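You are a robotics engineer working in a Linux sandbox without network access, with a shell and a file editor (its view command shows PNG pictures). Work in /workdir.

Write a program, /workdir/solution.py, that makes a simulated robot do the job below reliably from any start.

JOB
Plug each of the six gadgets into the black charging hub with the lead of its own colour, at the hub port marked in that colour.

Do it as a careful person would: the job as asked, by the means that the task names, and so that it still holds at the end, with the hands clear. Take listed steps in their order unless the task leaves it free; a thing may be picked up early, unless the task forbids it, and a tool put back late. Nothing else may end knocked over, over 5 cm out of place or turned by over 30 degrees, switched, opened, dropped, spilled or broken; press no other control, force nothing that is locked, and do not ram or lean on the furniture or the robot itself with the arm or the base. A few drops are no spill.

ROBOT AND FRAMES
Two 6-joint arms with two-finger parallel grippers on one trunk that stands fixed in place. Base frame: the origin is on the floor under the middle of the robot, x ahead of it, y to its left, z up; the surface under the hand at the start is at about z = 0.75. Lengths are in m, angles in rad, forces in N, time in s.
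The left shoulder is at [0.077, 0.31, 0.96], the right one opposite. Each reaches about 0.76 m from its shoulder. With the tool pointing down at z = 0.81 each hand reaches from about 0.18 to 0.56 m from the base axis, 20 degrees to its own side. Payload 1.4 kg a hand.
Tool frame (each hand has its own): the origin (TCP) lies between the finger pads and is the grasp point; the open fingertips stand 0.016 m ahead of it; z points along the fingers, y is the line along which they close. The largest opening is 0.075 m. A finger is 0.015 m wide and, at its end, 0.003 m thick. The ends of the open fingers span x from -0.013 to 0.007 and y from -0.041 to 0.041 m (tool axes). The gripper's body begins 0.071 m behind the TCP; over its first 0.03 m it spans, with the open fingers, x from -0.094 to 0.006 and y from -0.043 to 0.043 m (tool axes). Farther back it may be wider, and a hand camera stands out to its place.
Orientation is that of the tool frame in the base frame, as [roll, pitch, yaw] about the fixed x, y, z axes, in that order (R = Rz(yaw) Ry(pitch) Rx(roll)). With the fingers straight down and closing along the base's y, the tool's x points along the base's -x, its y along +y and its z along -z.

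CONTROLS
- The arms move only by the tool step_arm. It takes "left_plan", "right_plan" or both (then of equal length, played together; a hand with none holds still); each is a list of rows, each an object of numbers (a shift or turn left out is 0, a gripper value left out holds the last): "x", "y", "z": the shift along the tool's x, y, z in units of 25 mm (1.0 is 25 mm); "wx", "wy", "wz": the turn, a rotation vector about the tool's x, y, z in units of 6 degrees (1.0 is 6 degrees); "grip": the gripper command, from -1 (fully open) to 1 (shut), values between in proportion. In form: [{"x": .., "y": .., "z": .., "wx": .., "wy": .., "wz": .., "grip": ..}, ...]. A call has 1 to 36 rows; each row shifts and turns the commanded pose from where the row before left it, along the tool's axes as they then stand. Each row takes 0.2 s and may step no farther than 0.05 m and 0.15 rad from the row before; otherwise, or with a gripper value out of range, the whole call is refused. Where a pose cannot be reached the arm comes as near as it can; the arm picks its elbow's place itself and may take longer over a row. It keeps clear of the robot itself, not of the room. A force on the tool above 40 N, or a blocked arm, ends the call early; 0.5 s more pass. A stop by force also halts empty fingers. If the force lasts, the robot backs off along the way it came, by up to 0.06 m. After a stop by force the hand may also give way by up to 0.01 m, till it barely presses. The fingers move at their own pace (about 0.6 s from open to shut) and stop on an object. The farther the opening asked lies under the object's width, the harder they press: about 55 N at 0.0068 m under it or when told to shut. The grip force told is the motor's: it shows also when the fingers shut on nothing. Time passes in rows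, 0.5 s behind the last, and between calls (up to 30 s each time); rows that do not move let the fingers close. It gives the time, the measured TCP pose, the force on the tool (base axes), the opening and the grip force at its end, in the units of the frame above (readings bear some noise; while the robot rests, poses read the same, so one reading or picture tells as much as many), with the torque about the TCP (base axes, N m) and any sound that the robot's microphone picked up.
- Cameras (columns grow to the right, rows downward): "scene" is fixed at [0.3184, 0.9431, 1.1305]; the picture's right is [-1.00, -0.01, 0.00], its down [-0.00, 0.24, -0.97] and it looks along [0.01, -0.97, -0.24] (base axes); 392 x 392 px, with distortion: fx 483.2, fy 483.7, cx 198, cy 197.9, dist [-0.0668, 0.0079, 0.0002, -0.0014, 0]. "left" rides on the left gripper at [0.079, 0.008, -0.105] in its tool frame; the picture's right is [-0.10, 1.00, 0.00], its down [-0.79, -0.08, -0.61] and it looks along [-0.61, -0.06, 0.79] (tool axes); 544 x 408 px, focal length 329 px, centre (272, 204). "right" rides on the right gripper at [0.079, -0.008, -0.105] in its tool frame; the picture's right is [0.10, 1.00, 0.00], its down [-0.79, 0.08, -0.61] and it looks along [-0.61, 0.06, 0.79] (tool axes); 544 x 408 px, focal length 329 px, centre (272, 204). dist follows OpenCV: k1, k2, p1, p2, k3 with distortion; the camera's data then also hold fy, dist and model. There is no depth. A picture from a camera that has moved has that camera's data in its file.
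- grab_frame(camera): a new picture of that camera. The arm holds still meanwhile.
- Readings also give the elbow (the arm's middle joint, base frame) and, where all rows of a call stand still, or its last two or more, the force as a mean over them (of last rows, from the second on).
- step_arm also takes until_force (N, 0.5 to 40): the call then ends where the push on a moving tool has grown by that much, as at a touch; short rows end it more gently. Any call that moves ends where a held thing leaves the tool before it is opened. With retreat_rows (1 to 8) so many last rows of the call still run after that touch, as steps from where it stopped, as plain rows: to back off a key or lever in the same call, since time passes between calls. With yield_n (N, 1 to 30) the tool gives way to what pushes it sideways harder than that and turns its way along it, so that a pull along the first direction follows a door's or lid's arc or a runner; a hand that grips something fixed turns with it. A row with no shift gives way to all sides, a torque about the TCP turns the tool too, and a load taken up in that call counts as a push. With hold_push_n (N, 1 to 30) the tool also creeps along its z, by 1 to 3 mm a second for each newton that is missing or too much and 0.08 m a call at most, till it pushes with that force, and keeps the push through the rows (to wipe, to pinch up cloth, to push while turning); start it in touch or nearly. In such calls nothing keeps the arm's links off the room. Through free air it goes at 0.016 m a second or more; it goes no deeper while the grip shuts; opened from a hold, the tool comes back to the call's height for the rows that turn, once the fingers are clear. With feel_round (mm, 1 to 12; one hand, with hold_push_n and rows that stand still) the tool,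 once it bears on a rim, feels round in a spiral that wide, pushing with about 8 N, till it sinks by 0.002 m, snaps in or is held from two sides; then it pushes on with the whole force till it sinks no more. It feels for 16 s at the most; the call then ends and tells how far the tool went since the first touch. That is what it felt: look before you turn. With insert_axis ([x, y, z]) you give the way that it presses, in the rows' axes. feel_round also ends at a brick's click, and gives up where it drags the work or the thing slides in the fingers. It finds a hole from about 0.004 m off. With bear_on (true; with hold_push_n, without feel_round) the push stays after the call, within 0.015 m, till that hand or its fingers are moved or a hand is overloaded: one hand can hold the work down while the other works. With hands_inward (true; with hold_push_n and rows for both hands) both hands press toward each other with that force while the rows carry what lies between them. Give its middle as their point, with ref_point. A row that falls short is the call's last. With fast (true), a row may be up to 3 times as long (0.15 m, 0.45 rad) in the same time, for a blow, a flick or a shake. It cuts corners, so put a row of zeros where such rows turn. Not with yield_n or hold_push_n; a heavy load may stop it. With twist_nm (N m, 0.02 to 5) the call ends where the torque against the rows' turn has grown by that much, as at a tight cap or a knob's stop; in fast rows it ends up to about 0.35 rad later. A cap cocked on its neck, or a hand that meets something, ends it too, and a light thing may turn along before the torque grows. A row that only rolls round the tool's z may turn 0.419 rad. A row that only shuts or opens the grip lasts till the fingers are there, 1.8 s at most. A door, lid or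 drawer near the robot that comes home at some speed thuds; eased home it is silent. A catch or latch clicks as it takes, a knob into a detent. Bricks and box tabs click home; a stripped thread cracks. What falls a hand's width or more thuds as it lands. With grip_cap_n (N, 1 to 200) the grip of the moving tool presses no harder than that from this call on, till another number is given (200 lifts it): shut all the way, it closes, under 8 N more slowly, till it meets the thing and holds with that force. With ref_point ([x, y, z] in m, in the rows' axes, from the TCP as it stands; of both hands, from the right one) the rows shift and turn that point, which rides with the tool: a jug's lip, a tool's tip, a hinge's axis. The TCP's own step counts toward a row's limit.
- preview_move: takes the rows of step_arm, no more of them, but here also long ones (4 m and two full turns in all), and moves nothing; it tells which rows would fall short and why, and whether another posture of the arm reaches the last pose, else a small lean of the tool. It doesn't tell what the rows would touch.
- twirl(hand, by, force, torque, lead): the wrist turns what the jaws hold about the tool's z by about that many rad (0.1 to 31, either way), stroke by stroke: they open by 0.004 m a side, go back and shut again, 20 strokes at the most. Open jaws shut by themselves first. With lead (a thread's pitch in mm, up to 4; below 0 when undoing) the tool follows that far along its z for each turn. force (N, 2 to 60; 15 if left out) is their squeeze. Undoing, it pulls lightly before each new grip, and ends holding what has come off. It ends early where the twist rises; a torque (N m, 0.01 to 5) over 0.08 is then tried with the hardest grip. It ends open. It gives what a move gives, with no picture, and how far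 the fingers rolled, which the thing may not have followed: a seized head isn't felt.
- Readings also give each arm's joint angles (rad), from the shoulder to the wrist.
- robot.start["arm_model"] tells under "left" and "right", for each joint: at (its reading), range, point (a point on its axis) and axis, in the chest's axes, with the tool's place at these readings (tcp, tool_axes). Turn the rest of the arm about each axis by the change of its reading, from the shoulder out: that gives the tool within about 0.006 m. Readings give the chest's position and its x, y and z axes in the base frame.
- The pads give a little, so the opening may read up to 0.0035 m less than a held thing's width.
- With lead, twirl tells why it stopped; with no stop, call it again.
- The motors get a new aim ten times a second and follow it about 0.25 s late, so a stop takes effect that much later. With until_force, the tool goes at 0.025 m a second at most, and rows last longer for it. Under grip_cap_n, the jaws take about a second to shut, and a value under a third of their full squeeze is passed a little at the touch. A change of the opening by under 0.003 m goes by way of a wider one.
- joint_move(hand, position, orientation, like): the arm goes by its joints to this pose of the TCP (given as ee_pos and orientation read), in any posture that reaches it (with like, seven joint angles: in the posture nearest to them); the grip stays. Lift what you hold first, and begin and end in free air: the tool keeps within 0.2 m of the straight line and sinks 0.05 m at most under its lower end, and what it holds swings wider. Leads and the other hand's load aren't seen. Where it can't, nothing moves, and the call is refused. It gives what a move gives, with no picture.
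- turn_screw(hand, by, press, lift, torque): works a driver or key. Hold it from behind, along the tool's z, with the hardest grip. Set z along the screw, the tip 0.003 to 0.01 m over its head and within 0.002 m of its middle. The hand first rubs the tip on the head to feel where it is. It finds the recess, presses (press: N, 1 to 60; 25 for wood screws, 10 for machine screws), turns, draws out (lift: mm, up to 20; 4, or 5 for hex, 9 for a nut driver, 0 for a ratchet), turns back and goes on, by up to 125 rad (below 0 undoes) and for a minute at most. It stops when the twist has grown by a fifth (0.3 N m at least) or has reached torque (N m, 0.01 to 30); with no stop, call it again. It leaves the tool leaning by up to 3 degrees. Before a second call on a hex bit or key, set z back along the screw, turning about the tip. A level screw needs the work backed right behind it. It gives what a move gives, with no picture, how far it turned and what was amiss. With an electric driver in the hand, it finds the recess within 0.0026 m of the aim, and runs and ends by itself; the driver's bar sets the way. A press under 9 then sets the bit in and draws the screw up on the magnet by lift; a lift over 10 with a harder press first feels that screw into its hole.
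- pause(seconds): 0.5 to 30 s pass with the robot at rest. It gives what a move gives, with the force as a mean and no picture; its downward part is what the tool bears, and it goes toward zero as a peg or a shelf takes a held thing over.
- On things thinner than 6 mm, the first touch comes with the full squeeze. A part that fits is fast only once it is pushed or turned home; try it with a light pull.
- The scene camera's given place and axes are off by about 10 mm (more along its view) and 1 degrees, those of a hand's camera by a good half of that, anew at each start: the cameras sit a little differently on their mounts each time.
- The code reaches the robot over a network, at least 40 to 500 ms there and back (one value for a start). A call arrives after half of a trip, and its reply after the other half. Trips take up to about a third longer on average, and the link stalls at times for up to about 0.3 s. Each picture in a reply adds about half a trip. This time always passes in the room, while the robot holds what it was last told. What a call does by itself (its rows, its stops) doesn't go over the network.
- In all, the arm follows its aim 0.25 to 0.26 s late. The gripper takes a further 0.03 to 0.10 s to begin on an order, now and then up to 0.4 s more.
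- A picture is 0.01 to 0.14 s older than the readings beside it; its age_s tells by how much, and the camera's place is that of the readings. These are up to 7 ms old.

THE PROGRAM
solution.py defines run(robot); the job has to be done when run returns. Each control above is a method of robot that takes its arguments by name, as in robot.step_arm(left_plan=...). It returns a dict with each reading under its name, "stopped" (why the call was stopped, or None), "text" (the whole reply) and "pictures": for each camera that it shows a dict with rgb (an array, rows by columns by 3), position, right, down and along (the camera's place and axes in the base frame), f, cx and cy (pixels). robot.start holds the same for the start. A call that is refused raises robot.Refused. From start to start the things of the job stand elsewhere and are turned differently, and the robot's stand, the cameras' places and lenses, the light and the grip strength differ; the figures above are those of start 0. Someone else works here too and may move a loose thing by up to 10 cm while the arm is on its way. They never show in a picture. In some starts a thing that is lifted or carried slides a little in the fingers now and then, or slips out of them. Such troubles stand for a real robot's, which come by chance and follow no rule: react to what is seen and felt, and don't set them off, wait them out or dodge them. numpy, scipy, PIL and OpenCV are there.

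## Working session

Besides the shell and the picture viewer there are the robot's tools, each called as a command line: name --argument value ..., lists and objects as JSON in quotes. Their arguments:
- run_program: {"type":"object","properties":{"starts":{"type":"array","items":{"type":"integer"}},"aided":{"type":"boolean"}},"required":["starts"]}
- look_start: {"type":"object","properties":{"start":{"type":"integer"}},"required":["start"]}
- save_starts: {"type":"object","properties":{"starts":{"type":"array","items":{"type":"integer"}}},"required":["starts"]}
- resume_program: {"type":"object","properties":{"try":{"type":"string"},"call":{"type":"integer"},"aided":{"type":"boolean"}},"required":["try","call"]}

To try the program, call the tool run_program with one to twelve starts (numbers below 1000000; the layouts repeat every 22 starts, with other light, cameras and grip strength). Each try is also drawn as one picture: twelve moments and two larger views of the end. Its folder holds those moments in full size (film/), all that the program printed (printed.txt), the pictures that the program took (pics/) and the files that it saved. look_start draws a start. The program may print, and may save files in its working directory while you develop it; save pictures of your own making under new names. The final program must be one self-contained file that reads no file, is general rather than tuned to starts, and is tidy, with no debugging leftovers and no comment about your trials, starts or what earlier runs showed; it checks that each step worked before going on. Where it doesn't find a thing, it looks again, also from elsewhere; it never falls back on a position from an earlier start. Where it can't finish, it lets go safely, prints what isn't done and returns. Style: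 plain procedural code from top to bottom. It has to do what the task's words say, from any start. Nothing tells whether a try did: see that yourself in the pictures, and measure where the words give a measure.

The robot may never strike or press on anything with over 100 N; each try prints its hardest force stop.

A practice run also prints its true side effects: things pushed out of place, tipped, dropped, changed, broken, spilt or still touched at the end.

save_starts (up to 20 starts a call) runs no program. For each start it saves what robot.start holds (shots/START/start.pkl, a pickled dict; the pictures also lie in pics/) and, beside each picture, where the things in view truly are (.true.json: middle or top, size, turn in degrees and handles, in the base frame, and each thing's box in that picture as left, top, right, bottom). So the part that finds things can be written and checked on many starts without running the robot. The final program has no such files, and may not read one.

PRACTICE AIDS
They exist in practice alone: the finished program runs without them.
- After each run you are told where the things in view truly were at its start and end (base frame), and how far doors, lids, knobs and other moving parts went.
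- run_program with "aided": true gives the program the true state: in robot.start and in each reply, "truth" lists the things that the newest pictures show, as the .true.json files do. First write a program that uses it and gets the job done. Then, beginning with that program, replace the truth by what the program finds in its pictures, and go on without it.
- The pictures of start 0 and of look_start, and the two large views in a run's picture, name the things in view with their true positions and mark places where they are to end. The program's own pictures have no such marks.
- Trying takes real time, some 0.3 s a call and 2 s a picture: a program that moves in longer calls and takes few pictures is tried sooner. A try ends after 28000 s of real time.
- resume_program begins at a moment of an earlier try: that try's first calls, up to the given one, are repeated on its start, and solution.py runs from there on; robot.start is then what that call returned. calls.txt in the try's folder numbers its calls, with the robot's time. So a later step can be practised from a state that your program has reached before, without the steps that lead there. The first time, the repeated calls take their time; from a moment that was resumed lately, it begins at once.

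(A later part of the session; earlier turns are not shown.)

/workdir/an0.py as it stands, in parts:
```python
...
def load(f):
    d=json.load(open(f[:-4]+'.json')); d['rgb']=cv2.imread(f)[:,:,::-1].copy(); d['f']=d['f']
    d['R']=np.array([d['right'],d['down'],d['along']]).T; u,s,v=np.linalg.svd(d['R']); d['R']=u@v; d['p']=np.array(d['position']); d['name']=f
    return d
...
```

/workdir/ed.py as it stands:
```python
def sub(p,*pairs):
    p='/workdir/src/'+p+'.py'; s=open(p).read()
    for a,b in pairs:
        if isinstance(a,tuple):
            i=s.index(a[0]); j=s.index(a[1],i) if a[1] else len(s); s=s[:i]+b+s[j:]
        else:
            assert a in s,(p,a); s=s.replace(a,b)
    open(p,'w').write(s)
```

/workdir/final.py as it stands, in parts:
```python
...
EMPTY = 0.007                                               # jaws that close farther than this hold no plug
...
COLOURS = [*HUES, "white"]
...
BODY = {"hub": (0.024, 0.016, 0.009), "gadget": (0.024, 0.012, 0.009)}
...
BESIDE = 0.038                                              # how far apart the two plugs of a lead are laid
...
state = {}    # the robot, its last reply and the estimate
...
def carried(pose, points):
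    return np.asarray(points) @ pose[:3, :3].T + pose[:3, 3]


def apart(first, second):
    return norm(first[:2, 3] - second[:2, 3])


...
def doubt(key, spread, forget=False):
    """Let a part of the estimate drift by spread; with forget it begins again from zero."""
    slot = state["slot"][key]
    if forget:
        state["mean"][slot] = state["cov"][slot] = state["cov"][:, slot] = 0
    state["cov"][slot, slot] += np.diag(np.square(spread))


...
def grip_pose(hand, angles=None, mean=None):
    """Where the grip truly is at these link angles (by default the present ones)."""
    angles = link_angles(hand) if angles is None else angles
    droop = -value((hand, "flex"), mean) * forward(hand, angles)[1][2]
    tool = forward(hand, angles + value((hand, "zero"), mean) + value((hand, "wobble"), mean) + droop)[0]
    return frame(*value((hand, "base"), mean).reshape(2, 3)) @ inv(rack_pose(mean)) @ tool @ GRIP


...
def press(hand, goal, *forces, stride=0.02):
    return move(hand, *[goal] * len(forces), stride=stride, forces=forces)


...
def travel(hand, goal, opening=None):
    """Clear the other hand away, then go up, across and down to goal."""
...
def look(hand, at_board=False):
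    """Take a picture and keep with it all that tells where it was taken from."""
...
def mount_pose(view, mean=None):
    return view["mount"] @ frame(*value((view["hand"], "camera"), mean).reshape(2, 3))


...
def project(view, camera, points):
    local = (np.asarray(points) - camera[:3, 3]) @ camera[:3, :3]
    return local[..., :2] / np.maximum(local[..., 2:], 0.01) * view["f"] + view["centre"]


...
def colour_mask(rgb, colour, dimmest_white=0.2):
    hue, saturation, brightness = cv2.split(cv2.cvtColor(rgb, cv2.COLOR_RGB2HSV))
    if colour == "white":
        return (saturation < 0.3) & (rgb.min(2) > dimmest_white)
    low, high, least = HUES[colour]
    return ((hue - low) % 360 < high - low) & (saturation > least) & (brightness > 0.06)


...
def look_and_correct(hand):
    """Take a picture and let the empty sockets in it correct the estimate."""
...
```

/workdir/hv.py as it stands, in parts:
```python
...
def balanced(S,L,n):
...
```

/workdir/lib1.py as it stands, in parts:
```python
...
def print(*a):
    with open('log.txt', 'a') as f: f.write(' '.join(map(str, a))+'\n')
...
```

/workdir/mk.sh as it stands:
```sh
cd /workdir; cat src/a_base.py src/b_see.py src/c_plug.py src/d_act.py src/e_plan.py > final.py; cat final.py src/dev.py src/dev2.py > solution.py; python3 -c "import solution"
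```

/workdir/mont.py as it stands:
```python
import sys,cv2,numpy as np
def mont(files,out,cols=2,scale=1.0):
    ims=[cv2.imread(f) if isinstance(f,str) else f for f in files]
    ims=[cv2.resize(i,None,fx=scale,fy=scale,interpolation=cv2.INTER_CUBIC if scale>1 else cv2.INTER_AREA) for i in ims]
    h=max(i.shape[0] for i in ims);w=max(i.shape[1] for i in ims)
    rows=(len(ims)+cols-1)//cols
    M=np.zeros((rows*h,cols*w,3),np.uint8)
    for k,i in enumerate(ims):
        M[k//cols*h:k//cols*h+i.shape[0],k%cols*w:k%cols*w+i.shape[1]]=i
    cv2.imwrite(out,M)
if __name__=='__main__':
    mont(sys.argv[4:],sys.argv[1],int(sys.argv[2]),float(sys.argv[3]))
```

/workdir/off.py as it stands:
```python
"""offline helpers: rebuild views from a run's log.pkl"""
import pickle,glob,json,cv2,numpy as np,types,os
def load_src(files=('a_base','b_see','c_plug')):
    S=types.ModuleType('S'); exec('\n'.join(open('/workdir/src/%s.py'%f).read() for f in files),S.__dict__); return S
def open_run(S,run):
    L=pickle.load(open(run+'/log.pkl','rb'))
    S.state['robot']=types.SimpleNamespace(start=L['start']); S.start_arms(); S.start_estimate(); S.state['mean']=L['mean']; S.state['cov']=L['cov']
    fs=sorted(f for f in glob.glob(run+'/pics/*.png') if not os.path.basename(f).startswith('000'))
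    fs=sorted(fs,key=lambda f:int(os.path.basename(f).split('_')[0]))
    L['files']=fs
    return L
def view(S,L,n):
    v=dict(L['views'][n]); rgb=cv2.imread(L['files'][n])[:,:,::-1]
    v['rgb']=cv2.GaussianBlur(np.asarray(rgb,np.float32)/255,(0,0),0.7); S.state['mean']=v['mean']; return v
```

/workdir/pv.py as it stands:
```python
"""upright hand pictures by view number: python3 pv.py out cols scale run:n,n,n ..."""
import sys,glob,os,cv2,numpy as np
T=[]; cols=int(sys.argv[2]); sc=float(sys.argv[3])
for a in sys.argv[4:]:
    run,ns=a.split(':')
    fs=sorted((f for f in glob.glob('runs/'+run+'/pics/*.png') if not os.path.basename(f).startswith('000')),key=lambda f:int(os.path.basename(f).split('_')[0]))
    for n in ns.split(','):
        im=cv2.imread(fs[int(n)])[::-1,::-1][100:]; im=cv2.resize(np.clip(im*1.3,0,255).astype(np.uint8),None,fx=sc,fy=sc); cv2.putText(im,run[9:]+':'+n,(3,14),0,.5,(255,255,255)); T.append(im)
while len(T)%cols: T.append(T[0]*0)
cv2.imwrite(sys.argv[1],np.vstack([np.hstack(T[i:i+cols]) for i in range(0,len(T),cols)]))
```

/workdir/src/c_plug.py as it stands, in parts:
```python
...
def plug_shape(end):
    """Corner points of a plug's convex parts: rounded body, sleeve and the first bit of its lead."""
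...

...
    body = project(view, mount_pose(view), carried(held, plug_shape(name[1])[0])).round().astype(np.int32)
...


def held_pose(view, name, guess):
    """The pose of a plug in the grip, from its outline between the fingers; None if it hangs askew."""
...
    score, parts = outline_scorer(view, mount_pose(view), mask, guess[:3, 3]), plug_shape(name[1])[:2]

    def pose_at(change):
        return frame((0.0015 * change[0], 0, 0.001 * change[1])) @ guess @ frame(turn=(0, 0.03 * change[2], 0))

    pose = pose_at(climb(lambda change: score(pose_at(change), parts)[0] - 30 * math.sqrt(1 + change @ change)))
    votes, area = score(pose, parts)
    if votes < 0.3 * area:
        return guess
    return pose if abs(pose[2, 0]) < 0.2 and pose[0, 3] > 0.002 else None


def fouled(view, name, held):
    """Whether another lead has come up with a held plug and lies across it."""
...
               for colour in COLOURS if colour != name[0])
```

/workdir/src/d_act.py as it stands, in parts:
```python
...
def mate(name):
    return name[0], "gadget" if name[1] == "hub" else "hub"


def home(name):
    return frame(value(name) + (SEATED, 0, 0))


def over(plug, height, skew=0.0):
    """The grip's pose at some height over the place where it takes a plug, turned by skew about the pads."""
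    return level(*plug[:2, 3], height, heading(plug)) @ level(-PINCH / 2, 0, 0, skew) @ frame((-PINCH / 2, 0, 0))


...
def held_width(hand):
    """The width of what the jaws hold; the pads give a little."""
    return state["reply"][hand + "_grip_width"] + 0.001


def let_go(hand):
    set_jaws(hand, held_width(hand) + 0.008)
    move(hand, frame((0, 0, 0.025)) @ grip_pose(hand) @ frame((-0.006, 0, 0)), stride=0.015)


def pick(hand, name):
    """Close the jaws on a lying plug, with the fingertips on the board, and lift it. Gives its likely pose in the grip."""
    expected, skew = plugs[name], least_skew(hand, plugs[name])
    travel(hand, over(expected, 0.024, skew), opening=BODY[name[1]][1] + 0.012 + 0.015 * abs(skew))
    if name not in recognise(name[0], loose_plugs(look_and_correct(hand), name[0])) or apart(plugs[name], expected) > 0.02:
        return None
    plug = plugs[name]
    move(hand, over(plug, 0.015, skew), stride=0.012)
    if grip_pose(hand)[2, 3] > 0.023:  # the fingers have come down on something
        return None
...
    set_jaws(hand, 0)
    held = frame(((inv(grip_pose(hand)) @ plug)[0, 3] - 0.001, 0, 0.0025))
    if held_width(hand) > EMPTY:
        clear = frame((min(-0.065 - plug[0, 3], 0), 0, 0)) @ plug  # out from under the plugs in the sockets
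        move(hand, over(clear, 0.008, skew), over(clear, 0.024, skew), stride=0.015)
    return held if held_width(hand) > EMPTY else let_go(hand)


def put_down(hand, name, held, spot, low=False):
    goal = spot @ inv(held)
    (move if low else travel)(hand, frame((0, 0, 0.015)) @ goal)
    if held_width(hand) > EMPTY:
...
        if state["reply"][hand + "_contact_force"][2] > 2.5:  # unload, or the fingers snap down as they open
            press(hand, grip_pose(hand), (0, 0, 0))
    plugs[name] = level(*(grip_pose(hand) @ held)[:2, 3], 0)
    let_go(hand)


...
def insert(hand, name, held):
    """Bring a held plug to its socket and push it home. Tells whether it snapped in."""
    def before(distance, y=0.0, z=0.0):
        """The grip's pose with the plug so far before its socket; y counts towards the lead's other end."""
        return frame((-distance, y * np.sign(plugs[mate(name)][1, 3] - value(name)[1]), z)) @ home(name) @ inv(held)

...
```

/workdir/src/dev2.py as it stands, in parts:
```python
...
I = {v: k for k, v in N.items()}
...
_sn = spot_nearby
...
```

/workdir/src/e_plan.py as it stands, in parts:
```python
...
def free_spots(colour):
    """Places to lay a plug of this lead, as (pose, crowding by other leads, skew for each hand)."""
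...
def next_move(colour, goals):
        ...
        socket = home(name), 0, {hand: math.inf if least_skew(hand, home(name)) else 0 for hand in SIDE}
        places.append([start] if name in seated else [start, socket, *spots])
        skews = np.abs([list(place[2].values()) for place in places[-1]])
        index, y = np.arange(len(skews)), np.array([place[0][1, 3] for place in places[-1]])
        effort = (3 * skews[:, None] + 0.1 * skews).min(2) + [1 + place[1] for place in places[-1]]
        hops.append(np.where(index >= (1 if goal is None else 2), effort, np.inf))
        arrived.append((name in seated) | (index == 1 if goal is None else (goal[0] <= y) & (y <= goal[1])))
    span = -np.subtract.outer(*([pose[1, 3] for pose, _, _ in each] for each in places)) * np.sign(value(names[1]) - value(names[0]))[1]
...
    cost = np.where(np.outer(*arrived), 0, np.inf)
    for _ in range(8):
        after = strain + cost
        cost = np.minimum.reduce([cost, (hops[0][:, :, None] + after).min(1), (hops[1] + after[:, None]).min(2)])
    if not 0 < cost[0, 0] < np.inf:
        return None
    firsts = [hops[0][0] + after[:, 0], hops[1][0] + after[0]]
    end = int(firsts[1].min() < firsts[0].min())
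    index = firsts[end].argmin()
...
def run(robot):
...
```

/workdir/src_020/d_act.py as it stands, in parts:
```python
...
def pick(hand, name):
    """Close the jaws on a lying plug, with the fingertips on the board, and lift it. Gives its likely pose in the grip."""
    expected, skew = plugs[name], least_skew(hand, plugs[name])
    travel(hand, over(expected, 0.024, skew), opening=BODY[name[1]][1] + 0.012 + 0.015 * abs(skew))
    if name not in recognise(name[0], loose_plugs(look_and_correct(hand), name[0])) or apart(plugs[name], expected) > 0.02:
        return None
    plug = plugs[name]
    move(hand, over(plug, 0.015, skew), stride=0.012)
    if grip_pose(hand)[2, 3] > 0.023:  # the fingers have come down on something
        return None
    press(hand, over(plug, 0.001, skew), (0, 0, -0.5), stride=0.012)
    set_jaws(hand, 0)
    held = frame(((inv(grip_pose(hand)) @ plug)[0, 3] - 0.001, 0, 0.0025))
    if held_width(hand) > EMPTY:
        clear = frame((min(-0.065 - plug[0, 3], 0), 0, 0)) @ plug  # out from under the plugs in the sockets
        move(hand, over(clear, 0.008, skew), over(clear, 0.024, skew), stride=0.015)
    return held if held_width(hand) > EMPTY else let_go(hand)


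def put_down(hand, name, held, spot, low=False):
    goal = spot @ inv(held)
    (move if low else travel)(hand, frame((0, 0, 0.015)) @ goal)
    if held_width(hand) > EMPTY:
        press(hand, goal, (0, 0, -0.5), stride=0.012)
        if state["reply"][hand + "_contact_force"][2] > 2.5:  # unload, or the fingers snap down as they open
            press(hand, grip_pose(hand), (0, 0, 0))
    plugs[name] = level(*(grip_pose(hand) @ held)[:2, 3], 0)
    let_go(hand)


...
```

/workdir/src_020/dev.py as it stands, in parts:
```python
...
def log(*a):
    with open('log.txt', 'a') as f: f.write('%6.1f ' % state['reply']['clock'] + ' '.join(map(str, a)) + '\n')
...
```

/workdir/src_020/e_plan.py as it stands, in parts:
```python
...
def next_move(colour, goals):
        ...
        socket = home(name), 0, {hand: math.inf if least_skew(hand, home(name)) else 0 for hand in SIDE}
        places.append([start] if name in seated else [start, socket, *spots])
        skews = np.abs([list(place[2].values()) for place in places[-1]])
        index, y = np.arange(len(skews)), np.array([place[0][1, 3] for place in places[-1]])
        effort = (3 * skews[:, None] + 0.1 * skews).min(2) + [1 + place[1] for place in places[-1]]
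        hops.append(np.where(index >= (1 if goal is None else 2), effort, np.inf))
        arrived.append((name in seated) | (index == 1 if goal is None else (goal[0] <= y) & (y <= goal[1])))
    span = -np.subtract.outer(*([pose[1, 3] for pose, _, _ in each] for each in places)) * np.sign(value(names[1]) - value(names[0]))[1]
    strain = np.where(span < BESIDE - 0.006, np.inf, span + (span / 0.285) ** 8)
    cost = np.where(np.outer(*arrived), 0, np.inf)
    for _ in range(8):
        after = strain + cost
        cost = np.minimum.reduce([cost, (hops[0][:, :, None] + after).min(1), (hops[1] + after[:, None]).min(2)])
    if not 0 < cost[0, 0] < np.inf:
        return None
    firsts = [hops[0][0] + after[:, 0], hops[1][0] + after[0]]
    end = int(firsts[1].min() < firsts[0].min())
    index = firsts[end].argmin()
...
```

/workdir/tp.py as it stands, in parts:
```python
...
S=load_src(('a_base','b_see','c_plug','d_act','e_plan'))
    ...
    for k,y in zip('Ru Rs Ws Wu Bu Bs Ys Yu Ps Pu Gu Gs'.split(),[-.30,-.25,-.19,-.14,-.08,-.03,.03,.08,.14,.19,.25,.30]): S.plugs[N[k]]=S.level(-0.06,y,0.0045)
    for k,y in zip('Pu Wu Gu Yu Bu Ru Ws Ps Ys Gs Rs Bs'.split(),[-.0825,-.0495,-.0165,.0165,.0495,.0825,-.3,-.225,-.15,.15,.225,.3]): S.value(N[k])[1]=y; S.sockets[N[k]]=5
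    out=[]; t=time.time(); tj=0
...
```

```bash
cd /workdir && python3 - <<'E'
from ed import sub
sub('c_plug',('''def held_pose(view, name, guess):
    """The pose of a plug in the grip, from its outline between the fingers; None if it hangs askew."""
    mask = ndimage.binary_closing(colour_mask(view["rgb"], name[0], dimmest_white=0.11), np.ones((7, 1)))
''','''def held_pixels(view, name, held):
    """The pixels that a plug's body covers at this pose in the grip."""
    body = project(view, mount_pose(view), carried(held, plug_shape(name[1])[0])).round().astype(np.int32)
    return cv2.fillConvexPoly(np.zeros(view["rgb"].shape[:2], np.uint8), cv2.convexHull(body), 1) > 0


def held_pose(view, name, guess):
    """The pose of a plug in the grip, from its outline between the fingers; None if it hangs askew."""
    dimmest_white = 0.6 * np.median(view["rgb"].min(2)[held_pixels(view, name, guess)])
    mask = ndimage.binary_closing(colour_mask(view["rgb"], name[0], dimmest_white), np.ones((7, 1)))
'''),(('''    body = project(view, mount_pose(view), carried(held, plug_shape(name[1])[0])).round().astype(np.int32)
    outline = cv2''',None),'''    body = held_pixels(view, name, held)
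    return any(colour_mask(view["rgb"], colour)[body].mean() > (0.15 if colour == "white" else 0.09)
               for colour in COLOURS if colour != name[0])


'''))
sub('d_act',("press(hand, over(plug, 0.001, skew), (0, 0, -0.5), stride=0.012)","press(hand, over(plug, 0.001, skew), (0, 0, -0.5), stride=0.005)"),
 ("press(hand, goal, (0, 0, -0.5), stride=0.012)","press(hand, goal, (0, 0, -0.5), stride=0.005)"))
sub('e_plan',('''    strain = np.where(span < BESIDE - 0.006, np.inf, span + (span / 0.285) ** 8)
''','''    closest = np.full(span.shape, BESIDE - 0.006)
    closest[:2, :2] = BESIDE / 2  # a plug that already lies there is left alone
    strain = np.where(span < closest, np.inf, span + (span / 0.285) ** 8)
'''))
E
sh mk.sh; python3 tp.py | cut -c1-250; cat > fo.py <<'E'
import sys,glob,cv2,numpy as np,math
from hv import *
from multiprocessing import Pool
def one(run):
    L=open_run(S,run); out=[]
    for v in L['views']:
        if 'lifted' in v:
            w=balanced(S,L,v['n']); S.state['mean']=v['mean']; o=S.held_pixels(w,v['name'],v['lifted'])
            f,c=max((S.colour_mask(w['rgb'],c)[o].mean()/(0.15 if c=='white' else 0.09),c) for c in S.COLOURS if c!=v['name'][0])
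            out.append((round(f,2),c,run[5:],v['n'],v['tag']))
    return out
with Pool(6) as P: R=sum(P.map(one,sorted(glob.glob('runs/02[012]_*'))),[])
print(len(R))
for r in sorted(R)[-12:]: print(*r)
E
python3 fo.py
```

```text
0.514 -0.015 21 14.1s 0.1s l:Ps0b l:Pu55b | l:Gu115b l:Gs! | l:Bs240 l:Bu205 l:Bs! l:Bu265 | r:Rs-35 r:Ru-70 l:Rs! l:Ru190 | r:Wu! r:Ws! | r:Ps! r:Pu! | r:Ys! l:Yu! | l:Gu! | l:Ru! | l:Bu! |
0.478 -0.064 21 13.0s 0.1s r:Ps0b l:Pu55b | l:Gu115b l:Gs! | l:Bs240 l:Bu205 l:Bs! l:Bu265 | r:Rs-30 r:Ru-65 l:Rs! l:Ru190 | r:Wu! r:Ws! | r:Ps! r:Pu! | r:Ys! r:Yu! | r:Gu! | l:Ru! | l:Bu! |
0.54 0.096 22 15.9s 0.1s l:Ps0b l:Pu55b | l:Gu115b l:Gs! | l:Bs240 l:Bu205 l:Bs! l:Bu265 | r:Rs-35 r:Ru-70 l:Rs! l:Ru190 | l:Wu! r:Ws! | r:Ps! l:Pu! | l:Ys-35b l:Yu! r:Ys! | l:Gu! | l:Ru! | l:Bu! |
0.545 -0.061 21 15.3s 0.1s r:Ps0b l:Pu55b | l:Gu115b l:Gs! | l:Bs240 l:Bu205 l:Bs! l:Bu265 | r:Rs-30 r:Ru-65 l:Rs! l:Ru190 | r:Wu! r:Ws! | r:Ps! r:Pu! | r:Ys! r:Yu! | r:Gu! | l:Ru! | l:Bu! |
0.474 0.136 21 14.2s 0.1s l:Ps0b l:Pu55b | l:Gu115b l:Gs! | l:Bs240 l:Bu205 l:Bs! l:Bu265 | l:Rs-35 r:Ru-70 l:Rs! l:Ru190 | l:Wu! r:Ws! | r:Ps! l:Pu! | l:Ys! l:Yu! | l:Gu! | l:Ru! | l:Bu! |
0.533 -0.065 23 15.1s 0.1s r:Ps0b l:Pu55b | l:Gu115b l:Gs! | l:Bs205 r:Bu-30 l:Bs240 l:Bu205 l:Bs! l:Bu265 | r:Rs-30 r:Ru-65 l:Rs! l:Ru190 | r:Wu! r:Ws! | r:Ps! r:Pu! | r:Ys! r:Yu! | r:Gu! | l:Ru! | l:Bu! |
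811
0.51 white 022_start229 34 Pu55
0.52 white 022_start229 38 Gu115
0.53 purple 021_start216 55 Bu265
0.53 white 020_start153 89 Pu!
0.54 white 021_start203 82 Ps-115
0.56 white 020_start136 36 Gu115
0.62 purple 021_start219 48 Bs240
0.64 purple 022_start200 62 Bu265
0.7 white 021_start203 85 Pu!
0.71 white 022_start203 102 Pu!
1.1 green 022_start227 81 Ru190
1.85 red 021_start206 115 Bu!
```

```bash
cd /workdir && python3 - <<'E'
import pickle,glob,collections
c=collections.Counter(); miss=[]
for run in sorted(glob.glob('runs/02[012]_*')):
    V=pickle.load(open(run+'/log.pkl','rb'))['views']
    for v in V:
        if 'guess' in v:
            a,b=v['name'] in V[v['n']-1]['empty'],v['name'] in v['empty']; c[a,b]+=1
            if not a and not b: miss.append('%s:%d %s'%(run[5:],v['n']-1,v['tag']))
print(c,miss)
E
```

```text
Counter({(True, False): 205, (True, True): 84, (False, False): 78, (False, True): 54}) ['020_start132:106 Gu!', '020_start133:73 Wu!', '020_start133:98 Yu!', '020_start133:103 Gu!', '020_start133:113 Bu!', '020_start134:101 Yu!', '020_start134:106 Gu!', '020_start134:116 Bu!', '020_start135:111 Ru!', '020_start135:116 Bu!', '020_start136:73 Wu!', '020_start139:101 Yu!', '020_start139:106 Gu!', '020_start139:116 Bu!', '020_start141:83 Ps!', '020_start141:93 Ys!', '020_start141:103 Gu!', '020_start141:108 Ru!', '020_start141:113 Bu!', '020_start146:106 Gu!', '020_start146:116 Bu!', '020_start147:106 Gu!', '020_start147:111 Ru!', '020_start147:116 Bu!', '020_start152:106 Gu!', '020_start153:77 Wu!', '020_start153:105 Yu!', '020_start153:110 Gu!', '020_start153:115 Ru!', '020_start153:120 Bu!', '021_start200:109 Yu!', '021_start200:114 Gu!', '021_start200:119 Ru!', '021_start200:124 Bu!', '021_start203:73 Wu!', '021_start203:86 Pu!', '021_start203:119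 Bu!', '021_start206:106 Gu!', '021_start206:119 Bu!', '021_start208:108 Ys!', '021_start208:118 Gu!', '021_start208:123 Ru!', '021_start209:107 Gu!', '021_start210:73 Wu!', '021_start210:106 Yu!', '021_start211:117 Gu!', '021_start211:127 Bu!', '021_start214:119 Ru!', '021_start215:79 Wu!', '021_start215:98 Pu!', '021_start215:103 Ps!', '021_start215:118 Gu!', '021_start215:128 Bu!', '022_start200:83 Wu!', '022_start200:108 Yu!', '022_start200:113 Gu!', '022_start200:128 Bu!', '022_start203:128 Gu!', '022_start216:126 Gu!', '022_start216:131 Ru!', '022_start216:136 Bu!', '022_start219:131 Bu!', '022_start223:106 Ys!', '022_start223:119 Gu!', '022_start223:124 Ru!', '022_start223:129 Bu!', '022_start224:139 Bu!', '022_start227:43 Gs!', '022_start227:55 Bs!', '022_start227:100 Wu!', '022_start227:114 Pu!', '022_start227:129 Yu!', '022_start227:134 Gu!', '022_start227:146 Bu!', '022_start235:123 Gu!', '022_start235:133 Bu!', '022_start240:120 Gu!', '022_start240:130 Bu!']
```

```bash
cd /workdir && python3 pv.py v/p.png 3 0.8 020_start133:73,98,103,113 020_start141:93 022_start227:43
```

```text
(no output)
```

View /workdir/v/p.png

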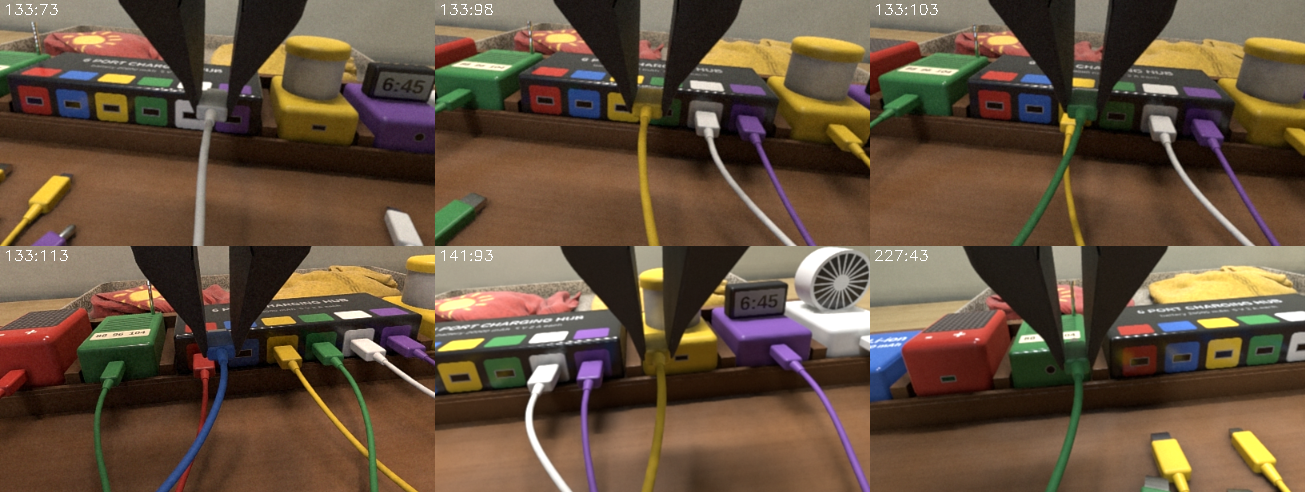

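```bash
cd /workdir && python3 - <<'E'
from ed import sub
sub('a_base',('''state = {}    # the robot, its last reply and the estimate
arms = {}     # per hand: commanded pose, joint angles, backlash, sag, camera mount
sockets = {}  # per name: how often the socket has been seen
plugs = {}    # per name: the pose at which the plug was last seen or left
seated = set()
pile = []     # the leads that have been moved, the uppermost last
''','''state = {}       # the robot, its last reply, the working hand and the estimate
arms = {}        # per hand: commanded pose, joint angles, backlash, sag and the board's colour in its camera
sockets = set()  # the sockets that have been found
plugs = {}       # per name: the pose at which the plug was last seen or left
seated = set()   # the plugs that have snapped in
pile = []        # the leads that have been moved, the uppermost last
setbacks = []    # a plug's name for each time that it had to be laid down and taken anew
'''))
sub('b_see',("sockets.update({name: sockets.get(name, 0) + 1 for name in seen})","sockets.update(seen)"))
sub('d_act',(('def spot_nearby','def feel_for_socket'),'''def lay_aside(hand, name, held, low=False):
    """Lay a badly held plug on a free place near the hand, away from where it lay, to take it anew."""
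    here = grip_pose(hand)

    def cost(spot, crowding, skews):
        misfits = apart(spot, plugs[name]) < 0.022, apart(spot, plugs[mate(name)]) < 0.032, skews[hand] == math.inf
        return math.sqrt(crowding) + 60 * apart(spot, here) + 100 * sum(misfits)

    setbacks.append(name)
    best = min(free_spots(name[0]), key=lambda place: cost(*place))[0]
    put_down(hand, name, held, best, low and apart(best, plugs[name]) < 0.06)


'''),('''    travel(hand, before(0.035, 0.022, 0.035))
    if held_width(hand) < EMPTY:
        return False
    doubt(name, (0.0003, 0.0007, 0.0003))
    look_and_correct(hand)
''','''    doubt(name, (0.0003, 0.0007, 0.0003))
    for aside in (0.028, 0.04):  # look past the fingers at the socket
        travel(hand, before(0.035, aside, 0.035))
        if held_width(hand) < EMPTY:
            return False
        if name in look_and_correct(hand)["empty"]:
            break
'''),(('    elif abs(width - BODY[name[1]][1]) > 0.0015',None),'''    elif abs(width - BODY[name[1]][1]) > 0.0015 or (setbacks.count(name) < 2 and fouled(look(hand), name, held)):
        lay_aside(hand, name, held, low=True)
    elif spot is not None:
        put_down(hand, name, held, spot)
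    elif insert(hand, name, held):
        seated.add(name)
        plugs[name] = home(name)
        let_go(hand)
    elif held_width(hand) > EMPTY:
        lay_aside(hand, name, held)


'''),('''def put_down(hand, name, held, spot, low=False):
''','''def put_down(hand, name, held, spot, low=False):
    """Lay a held plug on a spot; with low it goes there without rising first."""
'''))
sub('e_plan',("        if step is None:\n            break","        if step is None or setbacks.count(step[1]) > 6:\n            break"))
sub('dev2',(('_sn = spot_nearby','_lac ='),'''_sn = lay_aside
def lay_aside(hand, name, *a, **k):
    log('  RELAY'); _sn(hand, name, *a, **k); state['bad'] = state.get('bad', 0) + 0.5
'''),("{I[n]: k for n, k in sockets.items()}","{I[n]: 1 for n in sockets}"),("> 2000 or state.get('bad', 0) >= 12","> 3000"))
E
sed -i 's/S.sockets\[N\[k\]\]=5/S.sockets.add(N[k])/' tp.py; grep -n sockets off.py; sh mk.sh; python3 tp.py | head -2 | cut -c1-200; python3 -c "print([(s,s%22) for s in (308,313,316,318,319,320,321,324,325,326,327,329)])"
```

```text
0.514 -0.015 21 12.7s 0.1s l:Ps0b l:Pu55b | l:Gu115b l:Gs! | l:Bs240 l:Bu205 l:Bs! l:Bu265 | r:Rs-35 r:Ru-70 l:Rs! l:Ru190 | r:Wu! r:Ws! | r:Ps! r:Pu! | r:Ys! l:Yu! | l:Gu! | l:Ru! | l:Bu! |
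0.478 -0.064 21 11.6s 0.1s r:Ps0b l:Pu55b | l:Gu115b l:Gs! | l:Bs240 l:Bu205 l:Bs! l:Bu265 | r:Rs-30 r:Ru-65 l:Rs! l:Ru190 | r:Wu! r:Ws! | r:Ps! r:Pu! | r:Ys! r:Yu! | r:Gu! | l:Ru! | l:Bu! |
[(308, 0), (313, 5), (316, 8), (318, 10), (319, 11), (320, 12), (321, 13), (324, 16), (325, 17), (326, 18), (327, 19), (329, 21)]
```

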